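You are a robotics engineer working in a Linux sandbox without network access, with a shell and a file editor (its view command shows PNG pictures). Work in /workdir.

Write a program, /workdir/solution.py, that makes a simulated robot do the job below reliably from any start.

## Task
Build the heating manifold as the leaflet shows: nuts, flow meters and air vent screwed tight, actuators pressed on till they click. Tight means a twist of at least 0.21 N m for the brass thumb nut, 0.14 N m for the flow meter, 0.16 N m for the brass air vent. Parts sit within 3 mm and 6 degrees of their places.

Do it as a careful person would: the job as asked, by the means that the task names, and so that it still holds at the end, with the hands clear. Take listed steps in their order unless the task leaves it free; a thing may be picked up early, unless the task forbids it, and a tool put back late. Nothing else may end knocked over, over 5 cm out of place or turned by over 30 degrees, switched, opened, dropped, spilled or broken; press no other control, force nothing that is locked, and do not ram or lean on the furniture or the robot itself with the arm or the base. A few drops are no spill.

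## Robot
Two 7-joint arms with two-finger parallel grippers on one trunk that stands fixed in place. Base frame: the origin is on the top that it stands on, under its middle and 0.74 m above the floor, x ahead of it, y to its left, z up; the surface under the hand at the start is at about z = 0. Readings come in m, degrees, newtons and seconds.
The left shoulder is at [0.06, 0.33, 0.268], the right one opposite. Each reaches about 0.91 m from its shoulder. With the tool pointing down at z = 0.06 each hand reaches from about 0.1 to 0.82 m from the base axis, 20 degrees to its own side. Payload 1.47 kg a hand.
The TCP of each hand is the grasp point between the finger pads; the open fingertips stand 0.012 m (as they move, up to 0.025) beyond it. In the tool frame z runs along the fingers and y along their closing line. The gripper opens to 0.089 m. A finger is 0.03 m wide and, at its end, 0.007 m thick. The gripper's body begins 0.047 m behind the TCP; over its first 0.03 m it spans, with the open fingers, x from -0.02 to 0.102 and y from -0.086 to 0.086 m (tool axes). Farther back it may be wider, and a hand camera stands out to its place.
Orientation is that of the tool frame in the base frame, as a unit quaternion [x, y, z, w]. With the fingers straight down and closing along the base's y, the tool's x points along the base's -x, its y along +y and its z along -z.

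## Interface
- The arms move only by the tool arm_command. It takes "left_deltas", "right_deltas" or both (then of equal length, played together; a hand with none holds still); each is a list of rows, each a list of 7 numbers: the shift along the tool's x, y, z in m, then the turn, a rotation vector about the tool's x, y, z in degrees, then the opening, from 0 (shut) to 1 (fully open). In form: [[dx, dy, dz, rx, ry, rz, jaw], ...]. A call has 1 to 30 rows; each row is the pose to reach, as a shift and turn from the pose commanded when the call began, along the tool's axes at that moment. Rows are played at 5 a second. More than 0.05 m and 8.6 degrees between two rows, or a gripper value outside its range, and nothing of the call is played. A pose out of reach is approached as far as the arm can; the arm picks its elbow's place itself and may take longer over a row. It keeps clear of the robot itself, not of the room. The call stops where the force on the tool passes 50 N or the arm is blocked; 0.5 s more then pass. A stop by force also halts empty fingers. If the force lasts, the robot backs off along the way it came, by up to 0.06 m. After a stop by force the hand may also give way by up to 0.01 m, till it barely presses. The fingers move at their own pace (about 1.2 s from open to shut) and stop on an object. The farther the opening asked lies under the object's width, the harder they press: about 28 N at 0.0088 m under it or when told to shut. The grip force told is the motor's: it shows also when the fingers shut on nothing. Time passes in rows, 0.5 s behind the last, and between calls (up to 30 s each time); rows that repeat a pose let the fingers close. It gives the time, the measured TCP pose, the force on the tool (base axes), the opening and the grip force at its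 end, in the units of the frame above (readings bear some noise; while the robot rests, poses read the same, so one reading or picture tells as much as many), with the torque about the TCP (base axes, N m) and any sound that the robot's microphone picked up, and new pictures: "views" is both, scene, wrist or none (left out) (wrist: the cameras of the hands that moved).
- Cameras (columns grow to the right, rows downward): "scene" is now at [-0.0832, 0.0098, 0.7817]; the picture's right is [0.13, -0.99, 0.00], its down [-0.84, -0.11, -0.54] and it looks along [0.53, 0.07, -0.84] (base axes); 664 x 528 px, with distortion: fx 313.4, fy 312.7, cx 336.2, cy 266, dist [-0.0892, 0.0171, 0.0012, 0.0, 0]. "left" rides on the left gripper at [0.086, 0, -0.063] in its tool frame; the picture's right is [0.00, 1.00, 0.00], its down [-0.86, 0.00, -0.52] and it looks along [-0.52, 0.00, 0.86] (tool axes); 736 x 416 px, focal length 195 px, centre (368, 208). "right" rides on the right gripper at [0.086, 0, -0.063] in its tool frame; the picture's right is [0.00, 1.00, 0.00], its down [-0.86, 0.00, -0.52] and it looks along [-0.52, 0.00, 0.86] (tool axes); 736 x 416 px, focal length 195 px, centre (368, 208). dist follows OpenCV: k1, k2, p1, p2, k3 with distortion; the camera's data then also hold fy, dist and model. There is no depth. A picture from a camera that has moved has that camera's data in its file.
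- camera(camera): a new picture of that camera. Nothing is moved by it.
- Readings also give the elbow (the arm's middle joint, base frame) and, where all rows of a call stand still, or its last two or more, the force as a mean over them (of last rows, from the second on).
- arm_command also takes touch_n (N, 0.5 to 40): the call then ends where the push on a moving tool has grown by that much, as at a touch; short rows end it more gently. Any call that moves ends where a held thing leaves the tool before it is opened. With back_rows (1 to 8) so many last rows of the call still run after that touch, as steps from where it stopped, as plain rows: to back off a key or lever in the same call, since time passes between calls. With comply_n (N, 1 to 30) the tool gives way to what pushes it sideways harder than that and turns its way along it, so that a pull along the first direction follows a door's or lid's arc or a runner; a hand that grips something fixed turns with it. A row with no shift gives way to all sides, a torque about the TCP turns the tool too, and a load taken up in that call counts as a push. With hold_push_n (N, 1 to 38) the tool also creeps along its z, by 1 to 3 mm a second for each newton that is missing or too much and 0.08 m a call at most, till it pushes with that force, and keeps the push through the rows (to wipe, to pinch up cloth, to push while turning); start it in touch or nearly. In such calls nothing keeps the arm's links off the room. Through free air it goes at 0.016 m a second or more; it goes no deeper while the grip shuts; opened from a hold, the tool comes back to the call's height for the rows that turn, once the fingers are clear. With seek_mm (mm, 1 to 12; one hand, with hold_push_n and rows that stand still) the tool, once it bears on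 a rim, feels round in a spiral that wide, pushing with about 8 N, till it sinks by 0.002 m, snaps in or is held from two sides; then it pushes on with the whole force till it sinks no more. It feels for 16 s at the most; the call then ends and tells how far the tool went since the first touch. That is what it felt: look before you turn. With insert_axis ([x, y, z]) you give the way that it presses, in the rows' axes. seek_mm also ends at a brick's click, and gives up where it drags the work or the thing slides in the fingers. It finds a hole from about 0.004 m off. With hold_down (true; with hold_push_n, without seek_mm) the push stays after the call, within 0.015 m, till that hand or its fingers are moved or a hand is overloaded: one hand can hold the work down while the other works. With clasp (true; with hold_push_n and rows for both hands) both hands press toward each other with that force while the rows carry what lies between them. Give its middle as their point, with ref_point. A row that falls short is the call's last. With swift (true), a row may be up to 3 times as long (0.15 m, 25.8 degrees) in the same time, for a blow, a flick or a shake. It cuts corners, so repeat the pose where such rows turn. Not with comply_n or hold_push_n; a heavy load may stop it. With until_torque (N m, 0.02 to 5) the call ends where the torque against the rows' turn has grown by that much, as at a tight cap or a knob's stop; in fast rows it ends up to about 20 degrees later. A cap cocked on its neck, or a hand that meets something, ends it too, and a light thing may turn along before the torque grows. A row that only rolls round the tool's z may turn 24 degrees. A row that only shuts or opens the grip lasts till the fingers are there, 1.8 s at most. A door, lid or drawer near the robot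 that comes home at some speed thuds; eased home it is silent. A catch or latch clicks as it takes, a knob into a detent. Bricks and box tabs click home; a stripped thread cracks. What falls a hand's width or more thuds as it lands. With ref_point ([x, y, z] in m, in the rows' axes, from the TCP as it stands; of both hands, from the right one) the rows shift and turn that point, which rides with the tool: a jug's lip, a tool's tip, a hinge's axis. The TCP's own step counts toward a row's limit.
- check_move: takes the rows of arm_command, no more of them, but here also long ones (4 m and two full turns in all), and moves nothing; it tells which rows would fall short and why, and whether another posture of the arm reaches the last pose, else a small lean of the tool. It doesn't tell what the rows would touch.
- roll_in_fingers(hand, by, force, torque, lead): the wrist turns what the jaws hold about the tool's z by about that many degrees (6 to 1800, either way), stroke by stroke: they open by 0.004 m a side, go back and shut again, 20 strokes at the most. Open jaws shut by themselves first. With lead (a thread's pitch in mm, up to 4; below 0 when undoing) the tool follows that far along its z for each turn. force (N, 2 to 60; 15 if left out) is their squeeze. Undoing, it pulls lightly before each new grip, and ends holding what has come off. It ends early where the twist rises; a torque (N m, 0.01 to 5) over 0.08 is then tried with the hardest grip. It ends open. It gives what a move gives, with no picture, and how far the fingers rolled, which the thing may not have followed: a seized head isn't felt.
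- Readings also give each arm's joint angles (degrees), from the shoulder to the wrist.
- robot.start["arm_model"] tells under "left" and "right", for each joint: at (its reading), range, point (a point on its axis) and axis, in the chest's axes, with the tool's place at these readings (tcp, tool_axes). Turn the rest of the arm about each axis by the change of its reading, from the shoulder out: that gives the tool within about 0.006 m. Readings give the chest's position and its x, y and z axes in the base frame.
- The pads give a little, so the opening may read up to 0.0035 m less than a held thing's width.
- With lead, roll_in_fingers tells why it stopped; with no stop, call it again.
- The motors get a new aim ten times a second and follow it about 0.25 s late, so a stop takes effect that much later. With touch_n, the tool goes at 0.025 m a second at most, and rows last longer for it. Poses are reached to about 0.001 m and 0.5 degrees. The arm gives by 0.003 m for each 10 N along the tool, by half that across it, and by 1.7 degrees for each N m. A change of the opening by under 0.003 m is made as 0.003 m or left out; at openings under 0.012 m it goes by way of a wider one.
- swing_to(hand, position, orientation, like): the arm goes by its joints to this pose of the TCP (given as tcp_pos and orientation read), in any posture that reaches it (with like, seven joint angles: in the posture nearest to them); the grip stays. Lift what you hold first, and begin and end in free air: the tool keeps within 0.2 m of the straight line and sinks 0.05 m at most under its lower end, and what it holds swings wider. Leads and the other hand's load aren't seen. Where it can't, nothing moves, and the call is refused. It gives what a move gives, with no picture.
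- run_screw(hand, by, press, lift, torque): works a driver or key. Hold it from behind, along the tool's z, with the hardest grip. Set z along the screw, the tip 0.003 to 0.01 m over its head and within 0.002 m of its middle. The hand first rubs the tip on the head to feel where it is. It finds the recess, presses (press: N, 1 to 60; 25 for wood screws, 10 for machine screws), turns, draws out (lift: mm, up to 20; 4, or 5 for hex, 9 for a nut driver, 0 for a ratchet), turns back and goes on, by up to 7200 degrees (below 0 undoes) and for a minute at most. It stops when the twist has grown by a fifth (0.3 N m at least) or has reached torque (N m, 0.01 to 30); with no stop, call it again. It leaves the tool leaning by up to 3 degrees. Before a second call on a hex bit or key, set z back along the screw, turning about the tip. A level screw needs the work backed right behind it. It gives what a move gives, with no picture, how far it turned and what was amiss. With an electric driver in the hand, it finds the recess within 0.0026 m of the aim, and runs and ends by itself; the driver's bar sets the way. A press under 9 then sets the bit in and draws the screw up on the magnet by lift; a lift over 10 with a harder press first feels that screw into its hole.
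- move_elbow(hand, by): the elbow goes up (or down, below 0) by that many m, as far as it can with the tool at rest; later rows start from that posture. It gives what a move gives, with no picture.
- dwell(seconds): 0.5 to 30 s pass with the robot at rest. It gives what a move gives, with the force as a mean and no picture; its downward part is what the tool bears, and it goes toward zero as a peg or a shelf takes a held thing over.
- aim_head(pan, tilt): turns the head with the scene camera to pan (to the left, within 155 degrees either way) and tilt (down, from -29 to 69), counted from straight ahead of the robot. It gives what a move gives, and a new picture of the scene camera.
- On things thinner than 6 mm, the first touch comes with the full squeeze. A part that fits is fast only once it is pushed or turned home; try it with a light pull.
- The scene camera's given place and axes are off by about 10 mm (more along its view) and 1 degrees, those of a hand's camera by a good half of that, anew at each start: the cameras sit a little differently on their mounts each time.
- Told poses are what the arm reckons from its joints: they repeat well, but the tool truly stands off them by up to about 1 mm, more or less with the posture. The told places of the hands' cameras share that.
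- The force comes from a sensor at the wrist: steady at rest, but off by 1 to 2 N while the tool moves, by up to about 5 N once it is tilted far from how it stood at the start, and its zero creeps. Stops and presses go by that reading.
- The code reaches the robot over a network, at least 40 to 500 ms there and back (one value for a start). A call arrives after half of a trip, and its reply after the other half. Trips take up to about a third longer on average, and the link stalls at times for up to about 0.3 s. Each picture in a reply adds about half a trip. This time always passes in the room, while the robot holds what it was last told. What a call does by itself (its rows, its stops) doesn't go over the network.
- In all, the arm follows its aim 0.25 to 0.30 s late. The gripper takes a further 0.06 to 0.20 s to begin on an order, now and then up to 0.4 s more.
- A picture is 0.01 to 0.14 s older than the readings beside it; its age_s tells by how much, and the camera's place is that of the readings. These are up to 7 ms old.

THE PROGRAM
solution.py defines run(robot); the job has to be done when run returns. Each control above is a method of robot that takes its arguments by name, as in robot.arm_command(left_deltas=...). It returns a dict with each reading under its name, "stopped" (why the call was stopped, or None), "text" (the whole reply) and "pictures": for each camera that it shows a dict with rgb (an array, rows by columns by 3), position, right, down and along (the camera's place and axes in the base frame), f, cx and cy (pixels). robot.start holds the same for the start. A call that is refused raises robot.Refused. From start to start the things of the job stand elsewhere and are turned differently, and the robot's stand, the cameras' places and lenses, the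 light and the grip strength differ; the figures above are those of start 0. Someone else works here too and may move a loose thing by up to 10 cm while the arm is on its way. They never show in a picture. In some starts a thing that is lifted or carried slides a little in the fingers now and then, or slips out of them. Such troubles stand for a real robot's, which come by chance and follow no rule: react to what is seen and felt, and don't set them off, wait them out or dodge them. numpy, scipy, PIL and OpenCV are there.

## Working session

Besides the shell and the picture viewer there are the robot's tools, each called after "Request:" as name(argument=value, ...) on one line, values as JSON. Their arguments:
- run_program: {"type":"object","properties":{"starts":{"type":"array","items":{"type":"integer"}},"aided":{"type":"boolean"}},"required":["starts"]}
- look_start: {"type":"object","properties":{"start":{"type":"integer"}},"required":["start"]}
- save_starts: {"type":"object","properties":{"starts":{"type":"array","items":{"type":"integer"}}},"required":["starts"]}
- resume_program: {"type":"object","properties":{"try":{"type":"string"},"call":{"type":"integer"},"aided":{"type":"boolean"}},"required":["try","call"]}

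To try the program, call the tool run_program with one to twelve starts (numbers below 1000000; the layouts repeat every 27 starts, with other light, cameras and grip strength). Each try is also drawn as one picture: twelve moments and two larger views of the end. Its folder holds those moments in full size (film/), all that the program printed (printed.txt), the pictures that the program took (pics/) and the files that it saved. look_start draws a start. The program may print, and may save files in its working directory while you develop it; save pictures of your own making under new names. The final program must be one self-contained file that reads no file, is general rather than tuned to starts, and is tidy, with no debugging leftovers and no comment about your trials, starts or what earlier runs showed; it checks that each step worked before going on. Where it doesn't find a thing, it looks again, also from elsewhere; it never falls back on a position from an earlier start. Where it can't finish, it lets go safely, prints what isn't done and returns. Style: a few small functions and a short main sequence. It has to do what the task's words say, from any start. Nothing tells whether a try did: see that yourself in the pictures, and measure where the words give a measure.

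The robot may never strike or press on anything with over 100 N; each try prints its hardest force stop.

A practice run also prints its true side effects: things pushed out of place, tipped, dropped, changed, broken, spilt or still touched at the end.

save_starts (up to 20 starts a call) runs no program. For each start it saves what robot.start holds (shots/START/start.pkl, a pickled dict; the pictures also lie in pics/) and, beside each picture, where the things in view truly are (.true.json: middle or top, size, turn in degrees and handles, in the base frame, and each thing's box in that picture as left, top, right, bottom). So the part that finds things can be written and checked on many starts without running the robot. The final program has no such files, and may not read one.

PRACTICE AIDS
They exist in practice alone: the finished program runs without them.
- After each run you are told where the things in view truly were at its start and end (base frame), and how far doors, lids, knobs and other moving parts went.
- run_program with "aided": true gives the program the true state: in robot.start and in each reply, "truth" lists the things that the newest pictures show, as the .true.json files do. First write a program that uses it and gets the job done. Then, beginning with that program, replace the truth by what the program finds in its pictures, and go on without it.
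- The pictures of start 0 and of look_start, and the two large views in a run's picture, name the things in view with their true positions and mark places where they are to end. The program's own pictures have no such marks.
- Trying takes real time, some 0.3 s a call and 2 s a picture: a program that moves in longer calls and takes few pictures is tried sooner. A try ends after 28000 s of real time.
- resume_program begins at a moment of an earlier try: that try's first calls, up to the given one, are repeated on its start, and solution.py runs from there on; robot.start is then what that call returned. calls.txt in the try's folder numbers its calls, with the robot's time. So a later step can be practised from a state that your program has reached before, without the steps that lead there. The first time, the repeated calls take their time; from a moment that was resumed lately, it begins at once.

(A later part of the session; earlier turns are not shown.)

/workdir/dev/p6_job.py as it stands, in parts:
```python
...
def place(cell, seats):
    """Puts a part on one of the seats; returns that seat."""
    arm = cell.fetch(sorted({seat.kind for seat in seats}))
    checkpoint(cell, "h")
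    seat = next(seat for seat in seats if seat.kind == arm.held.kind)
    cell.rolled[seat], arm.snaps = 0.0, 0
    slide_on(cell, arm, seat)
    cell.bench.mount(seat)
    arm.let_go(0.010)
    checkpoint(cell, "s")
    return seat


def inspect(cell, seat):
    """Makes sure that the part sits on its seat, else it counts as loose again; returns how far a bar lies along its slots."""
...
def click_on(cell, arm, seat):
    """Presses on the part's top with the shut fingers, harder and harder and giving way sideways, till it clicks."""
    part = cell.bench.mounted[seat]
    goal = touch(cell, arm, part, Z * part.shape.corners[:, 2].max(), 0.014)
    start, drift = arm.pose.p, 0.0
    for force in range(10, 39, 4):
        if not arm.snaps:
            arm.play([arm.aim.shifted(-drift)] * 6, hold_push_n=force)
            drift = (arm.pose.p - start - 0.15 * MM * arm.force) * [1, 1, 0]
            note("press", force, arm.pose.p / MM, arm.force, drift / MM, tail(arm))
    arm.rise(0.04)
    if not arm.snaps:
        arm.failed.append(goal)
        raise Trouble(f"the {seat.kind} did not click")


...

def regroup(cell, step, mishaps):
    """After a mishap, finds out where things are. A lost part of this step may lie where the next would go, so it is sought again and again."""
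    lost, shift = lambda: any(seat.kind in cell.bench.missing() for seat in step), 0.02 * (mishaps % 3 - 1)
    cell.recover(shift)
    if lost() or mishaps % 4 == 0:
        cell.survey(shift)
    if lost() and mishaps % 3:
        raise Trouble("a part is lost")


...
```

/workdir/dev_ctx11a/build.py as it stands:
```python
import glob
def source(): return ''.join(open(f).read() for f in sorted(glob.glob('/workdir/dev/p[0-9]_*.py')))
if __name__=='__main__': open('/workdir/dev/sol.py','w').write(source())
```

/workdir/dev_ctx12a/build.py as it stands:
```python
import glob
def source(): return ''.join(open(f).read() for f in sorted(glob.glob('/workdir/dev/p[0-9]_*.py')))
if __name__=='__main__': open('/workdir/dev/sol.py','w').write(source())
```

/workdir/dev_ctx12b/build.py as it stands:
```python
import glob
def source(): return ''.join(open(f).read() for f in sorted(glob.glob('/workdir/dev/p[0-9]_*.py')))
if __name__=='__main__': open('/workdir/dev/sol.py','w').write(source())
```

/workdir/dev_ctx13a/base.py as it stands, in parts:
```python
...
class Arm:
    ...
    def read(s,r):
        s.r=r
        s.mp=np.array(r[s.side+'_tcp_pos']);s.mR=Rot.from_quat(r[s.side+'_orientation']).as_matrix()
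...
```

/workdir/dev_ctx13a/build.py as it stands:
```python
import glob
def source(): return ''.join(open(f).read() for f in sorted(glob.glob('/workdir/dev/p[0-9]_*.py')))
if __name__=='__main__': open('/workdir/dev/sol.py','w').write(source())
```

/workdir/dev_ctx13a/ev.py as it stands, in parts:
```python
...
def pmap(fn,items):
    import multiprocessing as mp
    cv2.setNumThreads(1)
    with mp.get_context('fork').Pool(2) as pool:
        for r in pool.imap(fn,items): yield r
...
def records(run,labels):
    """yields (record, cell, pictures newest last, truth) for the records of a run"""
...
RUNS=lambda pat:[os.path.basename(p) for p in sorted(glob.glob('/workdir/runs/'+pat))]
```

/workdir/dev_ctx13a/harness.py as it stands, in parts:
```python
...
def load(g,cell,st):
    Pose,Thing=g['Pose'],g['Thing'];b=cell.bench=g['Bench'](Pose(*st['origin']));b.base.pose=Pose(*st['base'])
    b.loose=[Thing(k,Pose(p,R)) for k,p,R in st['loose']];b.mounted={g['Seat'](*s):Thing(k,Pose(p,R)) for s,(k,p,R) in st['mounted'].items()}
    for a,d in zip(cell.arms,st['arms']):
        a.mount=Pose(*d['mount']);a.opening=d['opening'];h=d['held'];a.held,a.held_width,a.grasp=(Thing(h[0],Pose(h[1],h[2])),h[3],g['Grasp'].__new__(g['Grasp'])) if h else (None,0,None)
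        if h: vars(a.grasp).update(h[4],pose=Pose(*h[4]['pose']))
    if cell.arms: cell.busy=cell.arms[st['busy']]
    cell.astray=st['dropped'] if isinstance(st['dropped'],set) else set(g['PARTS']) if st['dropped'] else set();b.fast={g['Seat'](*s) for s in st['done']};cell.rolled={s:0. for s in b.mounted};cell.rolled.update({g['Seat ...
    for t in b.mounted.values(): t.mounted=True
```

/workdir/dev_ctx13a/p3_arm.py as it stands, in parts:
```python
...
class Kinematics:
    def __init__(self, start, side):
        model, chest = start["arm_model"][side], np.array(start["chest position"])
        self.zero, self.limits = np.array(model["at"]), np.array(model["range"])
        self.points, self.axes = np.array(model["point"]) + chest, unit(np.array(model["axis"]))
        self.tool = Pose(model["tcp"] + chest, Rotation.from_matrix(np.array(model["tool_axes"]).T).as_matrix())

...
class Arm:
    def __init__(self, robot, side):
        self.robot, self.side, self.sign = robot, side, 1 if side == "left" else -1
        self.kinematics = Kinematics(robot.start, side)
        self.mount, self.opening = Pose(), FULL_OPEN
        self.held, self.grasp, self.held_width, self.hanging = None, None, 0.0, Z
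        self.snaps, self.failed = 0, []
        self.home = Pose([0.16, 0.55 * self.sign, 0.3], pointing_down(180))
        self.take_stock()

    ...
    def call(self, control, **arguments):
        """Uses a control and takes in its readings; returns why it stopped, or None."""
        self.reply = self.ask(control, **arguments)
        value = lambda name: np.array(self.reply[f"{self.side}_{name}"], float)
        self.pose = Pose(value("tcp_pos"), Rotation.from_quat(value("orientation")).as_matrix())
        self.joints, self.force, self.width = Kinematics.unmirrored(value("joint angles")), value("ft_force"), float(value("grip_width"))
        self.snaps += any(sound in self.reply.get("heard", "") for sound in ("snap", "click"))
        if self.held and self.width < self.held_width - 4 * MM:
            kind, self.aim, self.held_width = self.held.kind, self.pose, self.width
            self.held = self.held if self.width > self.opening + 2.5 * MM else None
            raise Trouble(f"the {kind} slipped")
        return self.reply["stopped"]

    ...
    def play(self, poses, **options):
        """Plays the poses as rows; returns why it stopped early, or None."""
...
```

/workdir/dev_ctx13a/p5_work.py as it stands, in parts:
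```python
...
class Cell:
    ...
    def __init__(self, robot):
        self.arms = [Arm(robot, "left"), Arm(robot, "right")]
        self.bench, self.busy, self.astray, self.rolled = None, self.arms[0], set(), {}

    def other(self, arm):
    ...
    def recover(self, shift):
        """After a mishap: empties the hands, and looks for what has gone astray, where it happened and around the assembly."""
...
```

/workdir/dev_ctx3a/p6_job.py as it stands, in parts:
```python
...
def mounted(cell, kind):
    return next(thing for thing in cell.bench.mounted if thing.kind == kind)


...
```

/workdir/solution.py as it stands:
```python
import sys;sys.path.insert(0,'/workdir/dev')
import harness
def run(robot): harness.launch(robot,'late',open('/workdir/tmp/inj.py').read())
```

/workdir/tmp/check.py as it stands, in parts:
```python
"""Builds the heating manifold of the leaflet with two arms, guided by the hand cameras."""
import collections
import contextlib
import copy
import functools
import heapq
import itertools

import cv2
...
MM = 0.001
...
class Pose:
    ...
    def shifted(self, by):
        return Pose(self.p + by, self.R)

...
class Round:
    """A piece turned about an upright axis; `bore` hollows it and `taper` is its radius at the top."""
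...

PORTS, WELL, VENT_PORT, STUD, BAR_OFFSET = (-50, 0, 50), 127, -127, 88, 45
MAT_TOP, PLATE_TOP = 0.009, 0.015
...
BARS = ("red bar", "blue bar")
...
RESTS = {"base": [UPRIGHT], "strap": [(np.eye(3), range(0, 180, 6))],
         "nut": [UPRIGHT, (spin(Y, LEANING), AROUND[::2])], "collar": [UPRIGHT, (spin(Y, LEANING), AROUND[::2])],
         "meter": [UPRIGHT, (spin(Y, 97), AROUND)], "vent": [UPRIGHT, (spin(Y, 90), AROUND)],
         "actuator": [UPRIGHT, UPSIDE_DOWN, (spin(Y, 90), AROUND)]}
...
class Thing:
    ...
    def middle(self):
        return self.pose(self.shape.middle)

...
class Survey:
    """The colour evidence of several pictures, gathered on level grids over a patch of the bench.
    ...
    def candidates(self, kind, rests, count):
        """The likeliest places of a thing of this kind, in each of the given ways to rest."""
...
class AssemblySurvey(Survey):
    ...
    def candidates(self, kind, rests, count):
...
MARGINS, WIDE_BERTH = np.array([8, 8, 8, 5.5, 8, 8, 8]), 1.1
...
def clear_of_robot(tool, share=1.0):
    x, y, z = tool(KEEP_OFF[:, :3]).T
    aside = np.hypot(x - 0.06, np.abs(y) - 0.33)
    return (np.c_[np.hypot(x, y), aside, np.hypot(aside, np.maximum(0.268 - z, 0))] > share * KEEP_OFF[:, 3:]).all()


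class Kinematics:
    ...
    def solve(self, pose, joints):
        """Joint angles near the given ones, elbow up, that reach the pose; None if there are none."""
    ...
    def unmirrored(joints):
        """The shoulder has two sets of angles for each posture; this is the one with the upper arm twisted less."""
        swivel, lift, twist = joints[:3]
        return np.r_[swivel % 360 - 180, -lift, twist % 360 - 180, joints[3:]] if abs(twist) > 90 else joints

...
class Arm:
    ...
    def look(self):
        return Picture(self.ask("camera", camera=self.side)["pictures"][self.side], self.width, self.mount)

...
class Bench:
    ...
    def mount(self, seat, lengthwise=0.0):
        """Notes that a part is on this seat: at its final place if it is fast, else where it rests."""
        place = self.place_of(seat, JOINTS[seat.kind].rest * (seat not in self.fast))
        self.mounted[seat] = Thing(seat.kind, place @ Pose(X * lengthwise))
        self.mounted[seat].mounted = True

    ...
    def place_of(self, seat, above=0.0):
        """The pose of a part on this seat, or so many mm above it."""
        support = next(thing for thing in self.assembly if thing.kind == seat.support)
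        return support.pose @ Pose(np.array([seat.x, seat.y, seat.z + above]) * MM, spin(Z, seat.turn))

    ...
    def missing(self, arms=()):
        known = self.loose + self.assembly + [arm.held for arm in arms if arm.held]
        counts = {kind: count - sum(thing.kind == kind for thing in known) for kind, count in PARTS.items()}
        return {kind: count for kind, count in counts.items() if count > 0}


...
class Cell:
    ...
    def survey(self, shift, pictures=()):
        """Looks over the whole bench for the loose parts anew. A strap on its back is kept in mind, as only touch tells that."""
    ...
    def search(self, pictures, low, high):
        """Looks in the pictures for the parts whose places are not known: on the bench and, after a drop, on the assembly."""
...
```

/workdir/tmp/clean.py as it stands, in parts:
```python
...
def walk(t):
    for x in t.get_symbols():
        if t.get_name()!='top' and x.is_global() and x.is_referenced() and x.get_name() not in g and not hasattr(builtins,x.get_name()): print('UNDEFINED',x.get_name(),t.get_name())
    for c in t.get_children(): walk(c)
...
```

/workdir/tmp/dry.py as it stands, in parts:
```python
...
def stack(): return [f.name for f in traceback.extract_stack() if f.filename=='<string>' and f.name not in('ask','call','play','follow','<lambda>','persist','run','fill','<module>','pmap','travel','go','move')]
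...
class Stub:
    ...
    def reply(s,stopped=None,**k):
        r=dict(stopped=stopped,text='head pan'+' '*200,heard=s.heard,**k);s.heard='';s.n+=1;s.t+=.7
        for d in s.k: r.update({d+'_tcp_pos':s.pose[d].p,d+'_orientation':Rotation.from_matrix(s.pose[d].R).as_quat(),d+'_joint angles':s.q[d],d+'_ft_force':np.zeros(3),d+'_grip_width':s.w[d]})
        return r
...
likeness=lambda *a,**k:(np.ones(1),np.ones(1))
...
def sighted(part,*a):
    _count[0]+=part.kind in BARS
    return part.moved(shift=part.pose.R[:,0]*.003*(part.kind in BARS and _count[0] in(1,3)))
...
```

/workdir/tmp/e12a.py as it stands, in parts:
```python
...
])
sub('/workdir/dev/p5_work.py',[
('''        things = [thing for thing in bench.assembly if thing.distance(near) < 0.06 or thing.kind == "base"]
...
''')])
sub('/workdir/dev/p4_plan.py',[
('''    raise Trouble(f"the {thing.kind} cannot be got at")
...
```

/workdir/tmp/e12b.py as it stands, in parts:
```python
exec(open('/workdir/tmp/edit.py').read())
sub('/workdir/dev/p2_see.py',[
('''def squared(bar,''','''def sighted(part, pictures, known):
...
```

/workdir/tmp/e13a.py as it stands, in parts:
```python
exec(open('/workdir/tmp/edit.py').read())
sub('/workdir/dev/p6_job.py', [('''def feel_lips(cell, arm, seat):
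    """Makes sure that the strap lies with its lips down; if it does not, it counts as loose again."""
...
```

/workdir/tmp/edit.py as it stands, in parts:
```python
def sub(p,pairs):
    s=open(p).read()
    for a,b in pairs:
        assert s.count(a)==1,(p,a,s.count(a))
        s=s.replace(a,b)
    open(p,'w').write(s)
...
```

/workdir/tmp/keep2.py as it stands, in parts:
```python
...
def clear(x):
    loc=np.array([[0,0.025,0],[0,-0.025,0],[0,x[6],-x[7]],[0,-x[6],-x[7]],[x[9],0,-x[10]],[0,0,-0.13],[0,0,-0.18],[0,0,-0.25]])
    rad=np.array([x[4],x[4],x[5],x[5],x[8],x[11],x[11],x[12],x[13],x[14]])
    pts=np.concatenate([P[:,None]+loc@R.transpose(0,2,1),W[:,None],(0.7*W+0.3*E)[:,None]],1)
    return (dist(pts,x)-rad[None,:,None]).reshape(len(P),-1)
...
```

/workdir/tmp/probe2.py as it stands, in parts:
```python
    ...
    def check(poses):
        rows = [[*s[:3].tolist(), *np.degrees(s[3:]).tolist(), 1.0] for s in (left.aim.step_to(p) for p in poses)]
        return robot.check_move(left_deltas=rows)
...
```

```bash
cd /workdir && export OMP_NUM_THREADS=1 OPENBLAS_NUM_THREADS=1 && cat > tmp/e13b.py <<'EOF'
exec(open('/workdir/tmp/edit.py').read())
sub('/workdir/dev/p6_job.py', [
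('''    cell.rolled[seat], arm.snaps = 0.0, 0
''','''    cell.rolled[seat] = 0.0
    cell.clicks.clear()
'''),
('''        if not arm.snaps:
            arm.play([arm.aim.shifted(-drift)]''','''        if not cell.clicks:
            arm.play([arm.aim.shifted(-drift)]'''),
('''    if not arm.snaps:
        arm.failed.append(goal)''','''    if not cell.clicks:
        arm.failed.append(goal)'''),
('''    lost, shift = lambda: any(seat.kind in cell.bench.missing() for seat in step), 0.02 * (mishaps % 3 - 1)
    cell.recover(shift)
''','''    bench, spot, shift = cell.bench, cell.busy.pose.p, 0.02 * (mishaps % 3 - 1)
    lost = lambda: [seat for seat in step if seat.kind in bench.missing() and seat not in bench.mounted]
    cell.recover(shift)
    for seat in step:
        if seat in lost() and np.linalg.norm((bench.place_of(seat).p - spot)[:2]) < 0.03:
            try_seat(cell, seat)
'''),
('''def regroup(cell, step, mishaps):''','''def try_seat(cell, seat):
    """Looks whether a lost part has fallen onto this seat; if so, it counts as mounted."""
    cell.bench.mount(seat)
    with contextlib.suppress(Trouble):
        inspect(cell, seat)


def regroup(cell, step, mishaps):'''),
])
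sub('/workdir/dev/p5_work.py', [
('''        self.arms = [Arm(robot, "left"), Arm(robot, "right")]
        self.bench, self.busy, self.astray, self.rolled = None, self.arms[0], set(), {}
''','''        self.clicks, self.rolled, self.astray = [], collections.Counter(), set()
        self.arms = [Arm(robot, side, self.clicks) for side in ("left", "right")]
        self.bench, self.busy = None, self.arms[0]
''')])
sub('/workdir/dev/p3_arm.py', [
('''    def __init__(self, robot, side):
        self.robot, self.side, self.sign''','''    def __init__(self, robot, side, clicks):
        """The clicks that are heard while this arm works are added to the given list."""
        self.robot, self.side, self.sign'''),
('''        self.snaps, self.failed = 0, []''','''        self.clicks, self.failed = clicks, []'''),
('''        self.snaps += any(sound in self.reply.get("heard", "") for sound in ("snap", "click"))
''','''        self.clicks += [sound for sound in ("snap", "click") if sound in self.reply.get("heard", "")]
''')])
sub('/workdir/dev/harness.py',[("cell.rolled={s:0. for s in b.mounted};cell.rolled.update({g['Seat'](*s):r for s,r in st.get('rolled',{}).items()})","cell.rolled=g['collections'].Counter({g['Seat'](*s):r for s,r in st.get('rolled',{}).items()})")])
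EOF
python3 tmp/e13b.py; grep -n "snaps" dev/*.py tmp/dry.py tmp/inj.py; grep -n "Arm(" tmp/dry.py tmp/dropl.py dev/*.py | cut -c1-160
cat > tmp/fp.py <<'EOF'
exec(open('/workdir/dev/ev.py').read())
def job(run):
    out=[]
    for r,c,t,pics,truth in records(run,['confirm']):
        if t.kind not in('meter','collar','actuator'): continue
        b=c.bench;step=next(s for s in LEAFLET if s[0].kind==t.kind)
        own=min(step,key=lambda s:np.linalg.norm(b.place_of(s).p-t.pose.p));b.mount(own)
        for s in step:
            if s not in b.mounted and np.linalg.norm(b.place_of(s).p-t.pose.p)<.06:
                others=b.others();b.mount(s);f=sighted(b.mounted[s],pics,others);del b.mounted[s]
                out.append((t.kind,*np.ravel(likeness(f,pics,others))))
    return out
R=[x for o in pmap(job,RUNS('031_start33[6-9]')+RUNS('031_start34[0-3]')) for x in o]
for k in('meter','collar','actuator'):
    a=np.array([x[1:] for x in R if x[0]==k]);print(k,len(a),'max',a.max(0).round(2),'pass',((a>(0.3,0.26)).all(1)).sum());print(a.round(2).tolist())
EOF
time python3 tmp/fp.py
```

```text
dev/harness.py:25:    def snapshot(cell):
dev/harness.py:32:        pickle.dump(dict(snapshot(CELL[0]),label=label,thing=T([thing])[0],side=arm.side,index=robot.index),rf);rf.flush()
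dev/harness.py:35:        pickle.dump(snapshot(cell),open('state_%d.pkl'%robot.n,'wb'))
dev/p5_work.py:26:        self.arms = [Arm(robot, side, self.clicks) for side in ("left", "right")]
meter 16 max [0.93 0.16] pass 0
[[0.88, 0.05], [0.63, 0.05], [0.64, 0.07], [0.74, 0.04], [0.81, 0.04], [0.73, 0.05], [0.93, 0.07], [0.84, 0.06], [0.76, 0.05], [0.12, 0.16], [0.74, 0.02], [0.86, 0.04], [0.54, 0.08], [0.8, 0.05], [0.79, 0.06], [0.23, 0.09]]
collar 16 max [-0.94  0.23] pass 0
[[-1.19, 0.13], [-1.46, 0.22], [-1.45, 0.2], [-1.31, 0.16], [-1.31, 0.22], [-0.99, 0.21], [-1.34, 0.17], [-1.48, 0.23], [-1.48, 0.21], [-1.54, 0.21], [-1.48, 0.22], [-1.3, 0.23], [-0.94, 0.2], [-1.03, 0.17], [-1.39, 0.22], [-1.3, 0.2]]
actuator 16 max [-0.46  0.08] pass 0
[[-0.85, 0.04], [-0.54, 0.01], [-1.05, 0.06], [-0.98, 0.03], [-0.95, 0.03], [-0.86, -0.0], [-0.96, 0.03], [-0.88, 0.01], [-1.18, 0.08], [-0.7, 0.0], [-1.0, 0.05], [-0.97, 0.04], [-1.0, 0.03], [-0.46, 0.02], [-1.08, 0.03], [-1.0, 0.04]]
real	0m24.372s
user	0m22.882s
sys	0m0.280s
```

```bash
cat /tmp/bash_jobs.1000/1b75715046b8/stdout | tail -n +5; cat /tmp/bash_jobs.1000/1b75715046b8/stderr
```

```text
('nut', 2, 0, -75)  164  147   79   78   77   76   75   75   75   75  105  137  137 
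('nut', 2, 0, -20)    -    -    -    -    -    -  174  187    -    -    -    -    - 
('nut', 2, 0, -10)    -    -    -    -    -  125   94  121    -    -    -    -    - 
('nut', 2, 0, 0)    -    -    -    -    -  116   94  123    -    -    -    -    - 
('nut', 2, 0, 10)    -    -    -    -    -  121   96  128    -    -    -    -    - 
('nut', 2, 0, 20)    -    -    -    -    -  188  176    -    -    -    -    -    - 
('nut', 2, 0, 75)  132  131  116   82   83   84   85   86   87   88   89  145  165 
('nut', 2, 1, -75)  164  147   79   78   77   76   75   75   75   75  105  137  137 
('nut', 2, 1, -20)    -    -    -    -    -    -  174    -    -    -    -    -    - 
('nut', 2, 1, -10)    -    -    -    -    -  125   94  198    -    -    -    -    - 
('nut', 2, 1, 0)    -    -    -    -    -  116   94  127    -    -    -    -    - 
('nut', 2, 1, 10)    -    -    -    -    -  121   96    -    -    -    -    -    - 
('nut', 2, 1, 20)    -    -    -    -    -  188  176    -    -    -    -    -    - 
('nut', 2, 1, 75)  132  131  116   82   83   84   85   86   87   88   89  145  165 
('collar', 4, 0, -75)  165  155   83   82   81   80   80   80   80   80  116  149  149 
('collar', 4, 0, -20)    -    -    -    -    -    -    -    -    -    -    -    -    - 
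('collar', 4, 0, -10)    -    -    -    -    -    -    -    -    -    -    -    -    - 
('collar', 4, 0, 0)    -    -    -    -    -    -    -    -    -    -    -    -    - 
('collar', 4, 0, 10)    -    -    -    -    -    -    -    -    -    -    -    -    - 
('collar', 4, 0, 20)    -    -    -    -    -    -    -    -    -    -    -    -    - 
('collar', 4, 0, 75)    -    -    -    -    -    -    -    -    -    -    -    -    - 

real	18m25.950s
user	36m3.378s
sys	0m0.296s
```

```bash
cd /workdir && export OMP_NUM_THREADS=1 OPENBLAS_NUM_THREADS=1; grep -l "EXC" runs/02[4-9]_*/notes.txt runs/03*_*/notes.txt; python3 tmp/clean.py tmp/check.py && python3 - <<'EOF'
import ast,re,collections
s=open('/workdir/tmp/check.py').read();t=ast.parse(s)
uses=collections.Counter()
for n in ast.walk(t):
    if isinstance(n,ast.Name) and isinstance(n.ctx,ast.Load): uses[n.id]+=1
    if isinstance(n,ast.Attribute) and isinstance(n.ctx,ast.Load): uses[n.attr]+=1
for n in ast.walk(t):
    if isinstance(n,(ast.FunctionDef,ast.ClassDef)) and not uses[n.name] and not n.name.startswith('__'): print('unused def',n.name)
    if isinstance(n,ast.Attribute) and isinstance(n.ctx,ast.Store) and not uses[n.attr]: print('unused attr',n.attr)
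    if isinstance(n,ast.FunctionDef):
        loads={x.id for x in ast.walk(n) if isinstance(x,ast.Name) and isinstance(x.ctx,ast.Load)}
        st={x.id for x in ast.walk(n) if isinstance(x,ast.Name) and isinstance(x.ctx,ast.Store)}|{a.arg for a in n.args.args}
        u=st-loads-{'_','self'}
        if u: print(n.name,'unused',u)
for n in t.body:
    if isinstance(n,ast.Assign):
        for x in ast.walk(n):
            if isinstance(x,ast.Name) and isinstance(x.ctx,ast.Store) and not uses[x.id] and x.id!='_': print('unused global',x.id)
L=s.split('\n');print(collections.Counter(len(l)//10*10 for l in L if len(l)>120))
print([ (i,l) for i,l in enumerate(L) if re.search(r'start \d|trial|run \d|debug|TODO|earlier',l) and ('#' in l or '"""' in l)])
sz=sorted(((n.end_lineno-n.lineno+1,n.name) for n in ast.walk(t) if isinstance(n,ast.FunctionDef)),reverse=True);print(len(sz),sz[:12])
EOF
```

```text
runs/032_start370/notes.txt
2046 lines
unused def run
limbs unused {'spacing', 'eye'}
awkwardness unused {'arm'}
take unused {'cost'}
unused global BAR_OFFSET
Counter({120: 64, 130: 30, 140: 19, 150: 2})
[(206, '    """Pieces in one frame; a later piece covers the skin of an earlier one."""')]
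216 [(35, 'slide_on'), (26, 'find'), (24, 'plan_handover'), (23, 'polished'), (23, 'plan_pick'), (22, 'plan_laying_down'), (21, 'hand_over'), (20, 'plan_push'), (20, 'pick'), (19, '__init__'), (18, 'run'), (18, 'inspect')]
```

```bash
cd /workdir && awk 'length>130 && !/note\(/ {print FILENAME":"FNR": "$0}' dev/p[0-9]_*.py | sed 's/^dev\///'
```

```text
p1_shapes.py:206:                    for half, thick, near, far in ((15, 7, 0, 14), (15, 12, 14, 42), (16, 22, 42, 56), (12, 36, 56, 66), (12, 50, 66, 85))]
p1_shapes.py:236:                       Round("grey", 31, 34.2, 21), Round("white", 34.2, 45.5, 21), Round("white", 45.5, 50, 21, 17), Round("blue", 50, 51, 9.2)),
p1_shapes.py:257: # Further ways in which a part may lie once it has gone astray. A strap on its back is not looked for: only touch tells it from an upright one.
p1_shapes.py:260:            "red thermometer": [ON_EDGE], "blue thermometer": [ON_EDGE], "strap": [(spin(X, 90), range(0, 360, 6)), (spin(X, 180), [])]}
p2_see.py:204:         own = self.shows(points + 0.1 * unit(points - self.camera.p), [other for other in others if other.kind in PARTS and not other.mounted])
p2_see.py:211:         return np.array(np.broadcast_arrays(np.where(own, colours, np.minimum(colours, 0)) @ pixels, pixels.sum(), edges * spacing, len(points) * spacing))
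p2_see.py:236:         weights = [match[-1] / (1 + (np.linalg.norm(thing.pose(match[0]) - pivot.p, axis=1) / focus) ** 2) for _, thing, match in matches]
p2_see.py:278:     short, long = (align([thing.at(start @ thing.pose) for thing in things], pictures, others, pivot, leeway, (6, 4, 3, 2, 2), 0.07) @ start
p2_see.py:285:     worth = [picture.shows(points, others).mean() / max(np.linalg.norm(picture.camera.p - thing.middle), 1.3 * thing.shape.reach) ** 3
p2_see.py:292:     guesses = Survey([picture], [], (0.15, -0.35), (0.68, 0.35), lambda grid: [(MAT_TOP, True)]).candidates("base", RESTS["base"], 1)
p2_see.py:308:     misses = lambda y: np.concatenate([picture.misses(match, base.nudged(y[6:]), picture.told.nudged(y[:6])) for picture, match in matches])
p2_see.py:327:         self.grid = np.stack(np.meshgrid(*(np.arange(a, b, self.cell) for a, b in zip(low, high)), 0.0, indexing="ij"), -1)[:, :, 0]
p2_see.py:350:         cells, which = np.unique(np.c_[np.rint(points / [self.cell, self.cell, self.LEVEL]).astype(int), looks], axis=0, return_inverse=True)
p2_see.py:438:     rests = [facing @ rest[2] for rest, _ in RESTS[thing.kind] + TUMBLED.get(thing.kind, []) if abs(angle(rest[2], Z) - LEANING) > 1]
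p2_see.py:444:     options = [Thing(kind, bar.pose @ Pose(R=spin(Z, turn) @ spin(X, roll))) for kind in BARS for turn in (0, 180) for roll in (0, 180)]
p2_see.py:464:     return fit(bar.at(bar.pose @ Pose(R=spin(X, -roll))), pictures, known, (0.008, 0.008, 0.004, 0.003, 0.1, 0.1), (3, 2, 2), bar.pose.R)
p2_see.py:478:         starts = [settle(guess.moved(spin(Z, turn)), views[:2], known, spread * [1, 1, 0.5, 0.3, 0.3, 1], shares=(1.0, 0.7)) for turn in turns]
p3_arm.py:8:                      [89, 0, -70, 56, 85, 135], [0, 0, -130, 94, 121, 190], [0, 0, -180, 94, 121, 196], [0, 0, -250, 75, 100, 175]]) * MM
p3_arm.py:64:         return next((other for other in (pose.shifted(X * by) for by in np.arange(0, 0.12, 0.005)) if clear_of_robot(other, WIDE_BERTH)), pose)
p3_arm.py:110:         self.joints, self.force, self.width = Kinematics.unmirrored(value("joint angles")), value("ft_force"), float(value("grip_width"))
p3_arm.py:190:         pairs = [(joints, self.kinematics.solve(pose.back(back), joints)) for joints in filter(Kinematics.plain, self.kinematics.postures(pose))]
p3_arm.py:196:             if (further := self.kinematics.solve(pose, joints)) is None or not clear_of_robot(pose, WIDE_BERTH if pose.p[2] > 0.1 else 1.0):
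p3_arm.py:219:         return [stops[0]] + [pose for a, b in zip(stops, stops[1:]) if np.linalg.norm(a.p - b.p) > MM for pose in self.line(b, start=a)]
p3_arm.py:222:         """The corners of the way to the goal; a long way or a wide turn is made where the arm is neither cramped nor stretched."""
p4_plan.py:14:     "actuator": [(38, 42, 9, 4, 0, 25, 0), (10, 42, 14, 5, 60, 120, 0), (22, 42, 14, 3, 25, 180, 10), (38, 42, 14, 3, 50, 130, 0)],
p4_plan.py:114:         return [thing for thing in blocking if thing.kind not in kinds] or blocking or [thing for thing in self.loose if thing.kind in kinds]
p4_plan.py:177:             tips = tool([[x * MM, y, fingertip(full.width)] for x in range(-15, 16, 5) for y in np.outer((-1, 1), (half, half + spare / 2 + 7 * MM)).flat])
p4_plan.py:182:                     options.append((grasp.cost + tilt + arm.effort(tool) + 70 * (not grasp.fits) + 12 * (spare < 0.01), arm, grasp, spare))
p4_plan.py:229:     """Of the given turns of a part about its axis at this place, the pose that suits the hand best; `tool` is in the part's frame."""
p4_plan.py:245:     """A pose for the held part on the mat, in the open and near the middle. A ring is set down as upright as may be, to fall flat."""
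p4_plan.py:247:     spots, taken = bench.origin([[x, y, 0.03] for x in np.arange(-0.165, 0.07, 0.02) for y in np.arange(-0.4, 0.41, 0.02)]), cKDTree(points[:, :2])
p4_plan.py:292:             options.append((4 * rank + abs(roll) / 4 + 60 * x, grasp, Pose([x, 0, 0.12] - R @ (grasp.pose.p + giving.pose.p) / 2, R), movers))
p4_plan.py:333:     for _, pose in cheapest([(arm.effort(pose) + abs(lean), pose) for lean, pose in poses], lambda pose: arm.strain(pose.back(0.1))):
p5_work.py:73:             for x, y, heading in ((0.17, 0.09, 0), (0.27, 0.27, -90), (0.17, 0.5, -45), (0.33, 0.44, -90), (0.5, 0.45, -90), (0.47, 0.25, -90)):
p5_work.py:91:             while (high > low + 0.03).all() and (wanted := {kind: n for kind, n in bench.missing(self.arms).items() if (kind in BARS) == bars}):
p5_work.py:138:         things = [bench.base, *([thing for thing in bench.mounted.values() if thing.distance(near) < 0.06] or bench.mounted.values())]
p5_work.py:173:         near = [same for same in self.bench.loose if same.kind == thing.kind and np.linalg.norm(same.middle - thing.middle) < 0.025]
p5_work.py:224:         """Looks whether the part has slid in the fingers, in one of the ways that it has hung since the last look, or swivelled."""
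p5_work.py:227:         slips += [(Z * by * MM, way * turn) for by in (0, 3, 6, 9) for way in (-1, 1) for turn in range(6, 46, 3) if thing.kind not in ROUND]
p5_work.py:228:         scores = joint_likeness([thing], [picture], [], [picture.tool @ Pose(slide, spin(Y, turn)) @ picture.tool.inv() for slide, turn in slips])
p5_work.py:237:             thing = fit(thing.at(picture.tool @ arm.held.pose), [picture], [], (0.003, 0.0005, 0.003, 0.005, 0.05, 0.005), axes=picture.tool.R)
p6_job.py:75:     askew = (np.abs(off[:3]) > np.array([12 if seat.kind in BARS else 3, 3, 3]) * MM).any() or np.linalg.norm(off[3:]) > np.radians(4)
p6_job.py:158:         why = arm.call("roll_in_fingers", hand=arm.side, by=min(travel, 1800), force=20, torque=1.5 * joint.tight, lead=joint.pitch)
p6_job.py:208:     """After a mishap, finds out where things are. A lost part of this step may lie where the next would go, so it is sought again and again."""
p6_job.py:256:         print("Not done:", ", ".join(seat.kind for step in LEAFLET for seat in step if not cell.bench or seat not in cell.bench.fast))
```

```bash
cd /workdir && export OMP_NUM_THREADS=1 OPENBLAS_NUM_THREADS=1 && cp tmp/check.py tmp/check_before.py && cat > tmp/e13c.py <<'EOF'
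exec(open('/workdir/tmp/edit.py').read())
def wrap(f,items):
    """breaks the line that holds `key` just before `key`, aligned with the innermost open bracket"""
    p='/workdir/dev/'+f;L=open(p).read().split('\n')
    for n,key in sorted(items,reverse=True):
        l=L[n-1];assert l.count(key)==1,(f,n,key,l.count(key));i=l.index(key);stack=[]
        for k,c in enumerate(l[:i]):
            if c in '([{': stack.append(k)
            elif c in ')]}' and stack: stack.pop()
        ind=stack[-1]+1 if stack else len(l)-len(l.lstrip())
        L[n-1:n]=[l[:i].rstrip(),' '*ind+l[i:]]
    open(p,'w').write('\n'.join(L))
wrap('p1_shapes.py',[(206,'(12, 36'),(236,'Round("blue"'),(260,'"strap"')])
wrap('p2_see.py',[(204,'[other for'),(211,'edges * spacing'),(236,'for _, thing'),(278,'(6, 4, 3'),(285,'/ max('),(308,'for picture, match'),(350,'axis=0'),(438,'if abs(angle'),(444,'for kind in'),(464,'(0.008'),(478,'for turn in')])
wrap('p3_arm.py',[(8,'[0, 0, -250'),(64,'if clear_of'),(190,'for joints in'),(219,'for pose in')])
wrap('p4_plan.py',[(14,'(38, 42, 14'),(177,'for y in'),(182,'arm, grasp, spare'),(292,'Pose([x'),(333,'lambda pose')])
wrap('p5_work.py',[(73,'(0.33, 0.44'),(91,'if (kind in BARS)'),(138,'or bench.mounted'),(173,'if same.kind'),(227,'for turn in'),(228,'for slide, turn'),(237,'(0.003, 0.0005')])
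wrap('p6_job.py',[(158,'torque='),(256,'if not cell.bench')])
sub('/workdir/dev/p0_head.py',[('''"""Builds the heating manifold of the leaflet with two arms, guided by the hand cameras."""
''','''"""Builds the heating manifold of the leaflet with two arms, guided by the hand cameras.

The parts are found by fitting simple shapes to the pictures. Seat by seat, in the leaflet's order, a part is picked (and
passed to the other hand if it lay on its side), felt down onto its seat, inspected, and screwed tight or pressed till it
clicks. A step that does not work out raises Trouble; the robot then empties its hands, looks again and tries anew.
The job itself and the main sequence stand at the end of the file.
"""
''')])
sub('/workdir/dev/p1_shapes.py',[('PORTS, WELL, VENT_PORT, STUD, BAR_OFFSET = (-50, 0, 50), 127, -127, 88, 45','PORTS, WELL, VENT_PORT, STUD = (-50, 0, 50), 127, -127, 88'),
 ('gone astray. A strap on its back is not looked for: only touch','gone astray. A strap on its back is not looked for: only\n# touch')])
sub('/workdir/dev/p2_see.py',[('''    guesses = Survey([picture], [], (0.15, -0.35), (0.68, 0.35), lambda grid: [(MAT_TOP, True)]).candidates("base", RESTS["base"], 1)
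''','''    survey = Survey([picture], [], (0.15, -0.35), (0.68, 0.35), lambda grid: [(MAT_TOP, True)])
    guesses = survey.candidates("base", RESTS["base"], 1)
'''),('''        self.grid = np.stack(np.meshgrid(*(np.arange(a, b, self.cell) for a, b in zip(low, high)), 0.0, indexing="ij"), -1)[:, :, 0]
''','''        self.grid = np.stack(np.meshgrid(*(np.arange(a, b, cell) for a, b in zip(low, high)), 0.0, indexing="ij"), -1)[:, :, 0]
''')])
sub('/workdir/dev/p3_arm.py',[('''        self.joints, self.force, self.width = Kinematics.unmirrored(value("joint angles")), value("ft_force"), float(value("grip_width"))
''','''        self.joints = Kinematics.unmirrored(value("joint angles"))
        self.force, self.width = value("ft_force"), float(value("grip_width"))
'''),('''            if (further := self.kinematics.solve(pose, joints)) is None or not clear_of_robot(pose, WIDE_BERTH if pose.p[2] > 0.1 else 1.0):
''','''            further = self.kinematics.solve(pose, joints)
            if further is None or not clear_of_robot(pose, WIDE_BERTH if pose.p[2] > 0.1 else 1.0):
'''),('a long way or a wide turn is made where the arm is neither cramped nor stretched."""','a long way or a wide turn is made where the arm has room."""')])
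sub('/workdir/dev/p4_plan.py',[('''        return [thing for thing in blocking if thing.kind not in kinds] or blocking or [thing for thing in self.loose if thing.kind in kinds]
''','''        foreign = [thing for thing in blocking if thing.kind not in kinds]
        return foreign or blocking or [thing for thing in self.loose if thing.kind in kinds]
'''),('"""Of the given turns of a part about its axis at this place, the pose that suits the hand best; `tool` is in the part\'s frame."""','"""Of the given turns of a part at this place, the pose that suits the hand best; `tool` is in the part\'s frame."""'),
('"""A pose for the held part on the mat, in the open and near the middle. A ring is set down as upright as may be, to fall flat."""','"""A pose for the held part on the mat, in the open and near the middle. A ring is set down so that it falls flat."""'),
('''    spots, taken = bench.origin([[x, y, 0.03] for x in np.arange(-0.165, 0.07, 0.02) for y in np.arange(-0.4, 0.41, 0.02)]), cKDTree(points[:, :2])
''','''    spots = bench.origin([[x, y, 0.03] for x in np.arange(-0.165, 0.07, 0.02) for y in np.arange(-0.4, 0.41, 0.02)])
    taken = cKDTree(points[:, :2])
''')])
sub('/workdir/dev/p5_work.py',[('"""Looks whether the part has slid in the fingers, in one of the ways that it has hung since the last look, or swivelled."""','"""Looks whether the part has swivelled in the fingers, or slid in one of the ways it has hung since the last look."""')])
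sub('/workdir/dev/p6_job.py',[('''    askew = (np.abs(off[:3]) > np.array([12 if seat.kind in BARS else 3, 3, 3]) * MM).any() or np.linalg.norm(off[3:]) > np.radians(4)
''','''    play = np.array([12 if seat.kind in BARS else 3, 3, 3]) * MM
    askew = (np.abs(off[:3]) > play).any() or np.linalg.norm(off[3:]) > np.radians(4)
'''),('"""After a mishap, finds out where things are. A lost part of this step may lie where the next would go, so it is sought again and again."""','"""After a mishap, finds out where things are. A lost part of this step may lie in the way, so it is sought repeatedly."""')])
EOF
python3 tmp/e13c.py && python3 tmp/clean.py tmp/check.py && python3 - <<'EOF'
import ast,difflib
def u(f):
    t=ast.parse(open(f).read())
    for n in ast.walk(t):
        if isinstance(n,(ast.Module,ast.FunctionDef,ast.ClassDef)) and ast.get_docstring(n): n.body=n.body[1:] or [ast.Pass()]
    return ast.unparse(t).split('\n')
for l in difflib.unified_diff(u('/workdir/tmp/check_before.py'),u('/workdir/tmp/check.py'),n=0,lineterm=''):
    if not l.startswith('@@'): print(l[:170])
EOF
awk 'length>130 {print FNR": "$0}' tmp/check.py; diff tmp/check_before.py tmp/check.py | grep '^>' | cut -c1-140 | sed -n 8,200p
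```

```text
2091 lines
--- 
+++ 
-PORTS, WELL, VENT_PORT, STUD, BAR_OFFSET = ((-50, 0, 50), 127, -127, 88, 45)
+PORTS, WELL, VENT_PORT, STUD = ((-50, 0, 50), 127, -127, 88)
-    guesses = Survey([picture], [], (0.15, -0.35), (0.68, 0.35), lambda grid: [(MAT_TOP, True)]).candidates('base', RESTS['base'], 1)
+    survey = Survey([picture], [], (0.15, -0.35), (0.68, 0.35), lambda grid: [(MAT_TOP, True)])
+    guesses = survey.candidates('base', RESTS['base'], 1)
-        self.grid = np.stack(np.meshgrid(*(np.arange(a, b, self.cell) for a, b in zip(low, high)), 0.0, indexing='ij'), -1)[:, :, 0]
+        self.grid = np.stack(np.meshgrid(*(np.arange(a, b, cell) for a, b in zip(low, high)), 0.0, indexing='ij'), -1)[:, :, 0]
-        self.joints, self.force, self.width = (Kinematics.unmirrored(value('joint angles')), value('ft_force'), float(value('grip_width')))
+        self.joints = Kinematics.unmirrored(value('joint angles'))
+        self.force, self.width = (value('ft_force'), float(value('grip_width')))
-            if (further := self.kinematics.solve(pose, joints)) is None or not clear_of_robot(pose, WIDE_BERTH if pose.p[2] > 0.1 else 1.0):
+            further = self.kinematics.solve(pose, joints)
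+            if further is None or not clear_of_robot(pose, WIDE_BERTH if pose.p[2] > 0.1 else 1.0):
-        return [thing for thing in blocking if thing.kind not in kinds] or blocking or [thing for thing in self.loose if thing.kind in kinds]
+        foreign = [thing for thing in blocking if thing.kind not in kinds]
+        return foreign or blocking or [thing for thing in self.loose if thing.kind in kinds]
-    spots, taken = (bench.origin([[x, y, 0.03] for x in np.arange(-0.165, 0.07, 0.02) for y in np.arange(-0.4, 0.41, 0.02)]), cKDTree(points[:, :2]))
+    spots = bench.origin([[x, y, 0.03] for x in np.arange(-0.165, 0.07, 0.02) for y in np.arange(-0.4, 0.41, 0.02)])
+    taken = cKDTree(points[:, :2])
-    askew = (np.abs(off[:3]) > np.array([12 if seat.kind in BARS else 3, 3, 3]) * MM).any() or np.linalg.norm(off[3:]) > np.radians(4)
+    play = np.array([12 if seat.kind in BARS else 3, 3, 3]) * MM
+    askew = (np.abs(off[:3]) > play).any() or np.linalg.norm(off[3:]) > np.radians(4)
>                    for half, thick, near, far in ((15, 7, 0, 14), (15, 12, 14, 42), (16, 22, 42, 56),
>                                                   (12, 36, 56, 66), (12, 50, 66, 85))]
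> PORTS, WELL, VENT_PORT, STUD = (-50, 0, 50), 127, -127, 88
>                       Round("grey", 31, 34.2, 21), Round("white", 34.2, 45.5, 21), Round("white", 45.5, 50, 21, 17),
>                       Round("blue", 50, 51, 9.2)),
> # Further ways in which a part may lie once it has gone astray. A strap on its back is not looked for: only
> # touch tells it from an upright one.
>            "red thermometer": [ON_EDGE], "blue thermometer": [ON_EDGE],
>            "strap": [(spin(X, 90), range(0, 360, 6)), (spin(X, 180), [])]}
>         own = self.shows(points + 0.1 * unit(points - self.camera.p),
>                          [other for other in others if other.kind in PARTS and not other.mounted])
>         return np.array(np.broadcast_arrays(np.where(own, colours, np.minimum(colours, 0)) @ pixels, pixels.sum(),
>                                             edges * spacing, len(points) * spacing))
>         weights = [match[-1] / (1 + (np.linalg.norm(thing.pose(match[0]) - pivot.p, axis=1) / focus) ** 2)
>                    for _, thing, match in matches]
>     short, long = (align([thing.at(start @ thing.pose) for thing in things], pictures, others, pivot, leeway,
>                          (6, 4, 3, 2, 2), 0.07) @ start
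>     worth = [picture.shows(points, others).mean()
>              / max(np.linalg.norm(picture.camera.p - thing.middle), 1.3 * thing.shape.reach) ** 3
>     survey = Survey([picture], [], (0.15, -0.35), (0.68, 0.35), lambda grid: [(MAT_TOP, True)])
>     guesses = survey.candidates("base", RESTS["base"], 1)
>     misses = lambda y: np.concatenate([picture.misses(match, base.nudged(y[6:]), picture.told.nudged(y[:6]))
>                                        for picture, match in matches])
>         self.grid = np.stack(np.meshgrid(*(np.arange(a, b, cell) for a, b in zip(low, high)), 0.0, indexing="ij"), -1)[:, :, 0]
>         cells, which = np.unique(np.c_[np.rint(points / [self.cell, self.cell, self.LEVEL]).astype(int), looks],
>                                  axis=0, return_inverse=True)
>     rests = [facing @ rest[2] for rest, _ in RESTS[thing.kind] + TUMBLED.get(thing.kind, [])
>              if abs(angle(rest[2], Z) - LEANING) > 1]
>     options = [Thing(kind, bar.pose @ Pose(R=spin(Z, turn) @ spin(X, roll)))
>                for kind in BARS for turn in (0, 180) for roll in (0, 180)]
>     return fit(bar.at(bar.pose @ Pose(R=spin(X, -roll))), pictures, known,
>                (0.008, 0.008, 0.004, 0.003, 0.1, 0.1), (3, 2, 2), bar.pose.R)
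>         starts = [settle(guess.moved(spin(Z, turn)), views[:2], known, spread * [1, 1, 0.5, 0.3, 0.3, 1], shares=(1.0, 0.7))
>                   for turn in turns]
>                      [89, 0, -70, 56, 85, 135], [0, 0, -130, 94, 121, 190], [0, 0, -180, 94, 121, 196],
>                      [0, 0, -250, 75, 100, 175]]) * MM
>         return next((other for other in (pose.shifted(X * by) for by in np.arange(0, 0.12, 0.005))
>                      if clear_of_robot(other, WIDE_BERTH)), pose)
>         self.joints = Kinematics.unmirrored(value("joint angles"))
>         self.force, self.width = value("ft_force"), float(value("grip_width"))
>         pairs = [(joints, self.kinematics.solve(pose.back(back), joints))
>                  for joints in filter(Kinematics.plain, self.kinematics.postures(pose))]
>             further = self.kinematics.solve(pose, joints)
>             if further is None or not clear_of_robot(pose, WIDE_BERTH if pose.p[2] > 0.1 else 1.0):
>         return [stops[0]] + [pose for a, b in zip(stops, stops[1:]) if np.linalg.norm(a.p - b.p) > MM
>                              for pose in self.line(b, start=a)]
>         """The corners of the way to the goal; a long way or a wide turn is made where the arm has room."""
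>     "actuator": [(38, 42, 9, 4, 0, 25, 0), (10, 42, 14, 5, 60, 120, 0), (22, 42, 14, 3, 25, 180, 10),
>                  (38, 42, 14, 3, 50, 130, 0)],
>         foreign = [thing for thing in blocking if thing.kind not in kinds]
>         return foreign or blocking or [thing for thing in self.loose if thing.kind in kinds]
>             tips = tool([[x * MM, y, fingertip(full.width)] for x in range(-15, 16, 5)
>                          for y in np.outer((-1, 1), (half, half + spare / 2 + 7 * MM)).flat])
>                     options.append((grasp.cost + tilt + arm.effort(tool) + 70 * (not grasp.fits) + 12 * (spare < 0.01),
>                                     arm, grasp, spare))
>     """Of the given turns of a part at this place, the pose that suits the hand best; `tool` is in the part's frame."""
>     """A pose for the held part on the mat, in the open and near the middle. A ring is set down so that it falls flat."""
>     spots = bench.origin([[x, y, 0.03] for x in np.arange(-0.165, 0.07, 0.02) for y in np.arange(-0.4, 0.41, 0.02)])
>     taken = cKDTree(points[:, :2])
>             options.append((4 * rank + abs(roll) / 4 + 60 * x, grasp,
>                             Pose([x, 0, 0.12] - R @ (grasp.pose.p + giving.pose.p) / 2, R), movers))
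>     for _, pose in cheapest([(arm.effort(pose) + abs(lean), pose) for lean, pose in poses],
>                             lambda pose: arm.strain(pose.back(0.1))):
>             for x, y, heading in ((0.17, 0.09, 0), (0.27, 0.27, -90), (0.17, 0.5, -45),
>                                   (0.33, 0.44, -90), (0.5, 0.45, -90), (0.47, 0.25, -90)):
>             while (high > low + 0.03).all() and (wanted := {kind: n for kind, n in bench.missing(self.arms).items()
>                                                             if (kind in BARS) == bars}):
>         things = [bench.base, *([thing for thing in bench.mounted.values() if thing.distance(near) < 0.06]
>                                 or bench.mounted.values())]
>         near = [same for same in self.bench.loose
>                 if same.kind == thing.kind and np.linalg.norm(same.middle - thing.middle) < 0.025]
>         """Looks whether the part has swivelled in the fingers, or slid in one of the ways it has hung since the last look."""
>         slips += [(Z * by * MM, way * turn) for by in (0, 3, 6, 9) for way in (-1, 1)
>                   for turn in range(6, 46, 3) if thing.kind not in ROUND]
>         scores = joint_likeness([thing], [picture], [], [picture.tool @ Pose(slide, spin(Y, turn)) @ picture.tool.inv()
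>                                                          for slide, turn in slips])
>             thing = fit(thing.at(picture.tool @ arm.held.pose), [picture], [],
>                         (0.003, 0.0005, 0.003, 0.005, 0.05, 0.005), axes=picture.tool.R)
>     play = np.array([12 if seat.kind in BARS else 3, 3, 3]) * MM
>     askew = (np.abs(off[:3]) > play).any() or np.linalg.norm(off[3:]) > np.radians(4)
>         why = arm.call("roll_in_fingers", hand=arm.side, by=min(travel, 1800), force=20,
>                        torque=1.5 * joint.tight, lead=joint.pitch)
>     """After a mishap, finds out where things are. A lost part of this step may lie in the way, so it is sought repeatedly."""
>         print("Not done:", ", ".join(seat.kind for step in LEAFLET for seat in step
>                                      if not cell.bench or seat not in cell.bench.fast))
```

```bash
cd /workdir && export OMP_NUM_THREADS=1 OPENBLAS_NUM_THREADS=1 && timeout 500 python3 tmp/dry.py 12 25 2>&1 | tail -12 | cut -c1-220; python3 tmp/clean.py && cp solution.py tmp/solution_033.py && cp -r dev dev_ctx13b && rm -rf dev_ctx13b/__pycache__; tail -62 solution.py
```

```text
L12 cpu 60 sim 1980 calls 629 The manifold is built.
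  laid down actuator(362,-240,30|90)
  HIT hand blue bar ['slide_along', 'feel'] left -6.0 [363.  -1.  76.] blue bar(363,-3,61|0)
  HIT hand red bar ['slide_along', 'feel'] left -6.0 [453.  -1.  76.] red bar(453,-3,61|0)
  laid down nut(243,-59,17|10)
  laid down meter(243,-59,20|97)
L25 cpu 41 sim 1883 calls 572 The manifold is built.
  laid down meter(193,120,20|97)
  HIT hand blue bar ['slide_along', 'feel'] left -6.0 [313.  -2.  76.] blue bar(313,-3,60|0)
  HIT hand red bar ['slide_along', 'feel'] left -6.0 [403.  -2.  76.] red bar(403,-4,60|0)
2091 lines
    """Looks whether a lost part has fallen onto this seat; if so, it counts as mounted."""
    cell.bench.mount(seat)
    with contextlib.suppress(Trouble):
        inspect(cell, seat)


def regroup(cell, step, mishaps):
    """After a mishap, finds out where things are. A lost part of this step may lie in the way, so it is sought repeatedly."""
    bench, spot, shift = cell.bench, cell.busy.pose.p, 0.02 * (mishaps % 3 - 1)
    lost = lambda: [seat for seat in step if seat.kind in bench.missing() and seat not in bench.mounted]
    cell.recover(shift)
    for seat in step:
        if seat in lost() and np.linalg.norm((bench.place_of(seat).p - spot)[:2]) < 0.03:
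            try_seat(cell, seat)
    if lost() or mishaps % 4 == 0:
        cell.survey(shift)
    if lost() and mishaps % 3:
        raise Trouble("a part is lost")


def carry_out(cell, step, mishaps):
    """Fills the seats of one step of the leaflet, and looks over the parts that merely lie in theirs."""
    bench = cell.bench
    if mishaps:
        regroup(cell, step, mishaps)
    while seats := [seat for seat in step if seat not in bench.fast]:
        secure(cell, next((seat for seat in seats if seat in bench.mounted), None) or place(cell, seats))
    for seat in step:
        if not JOINTS[seat.kind].rest:
            review(cell, seat)


def persist(action, tries):
    """Calls the action, with the number of mishaps so far, till it works."""
    for mishaps in range(tries):
        try:
            return action(mishaps)
        except Trouble as trouble:
            if mishaps == tries - 1:
                raise
            print(f"Trying again, as {trouble}.")


def run(robot):
    cell = Cell(robot)
    try:
        persist(lambda mishaps: cell.survey(0.0, cell.calibrate(0.015 * mishaps * (-1) ** mishaps)), 4)
        for step in LEAFLET:
            persist(functools.partial(carry_out, cell, step), 8 + 2 * len(step))
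        print("The manifold is built.")
    except Trouble as trouble:
        print(f"Stopped: {trouble}.")
        print("Not done:", ", ".join(seat.kind for step in LEAFLET for seat in step
                                     if not cell.bench or seat not in cell.bench.fast))
        with contextlib.suppress(Trouble):
            persist(lambda _: cell.empty_hands(), 3)
    for arm in cell.arms:
        with contextlib.suppress(Trouble):
            if arm.held:
                arm.feel(arm.aim.shifted(-Z * arm.aim.p[2]), 4)
                arm.let_go()
            persist(lambda _: cell.park(arm), 2)
```

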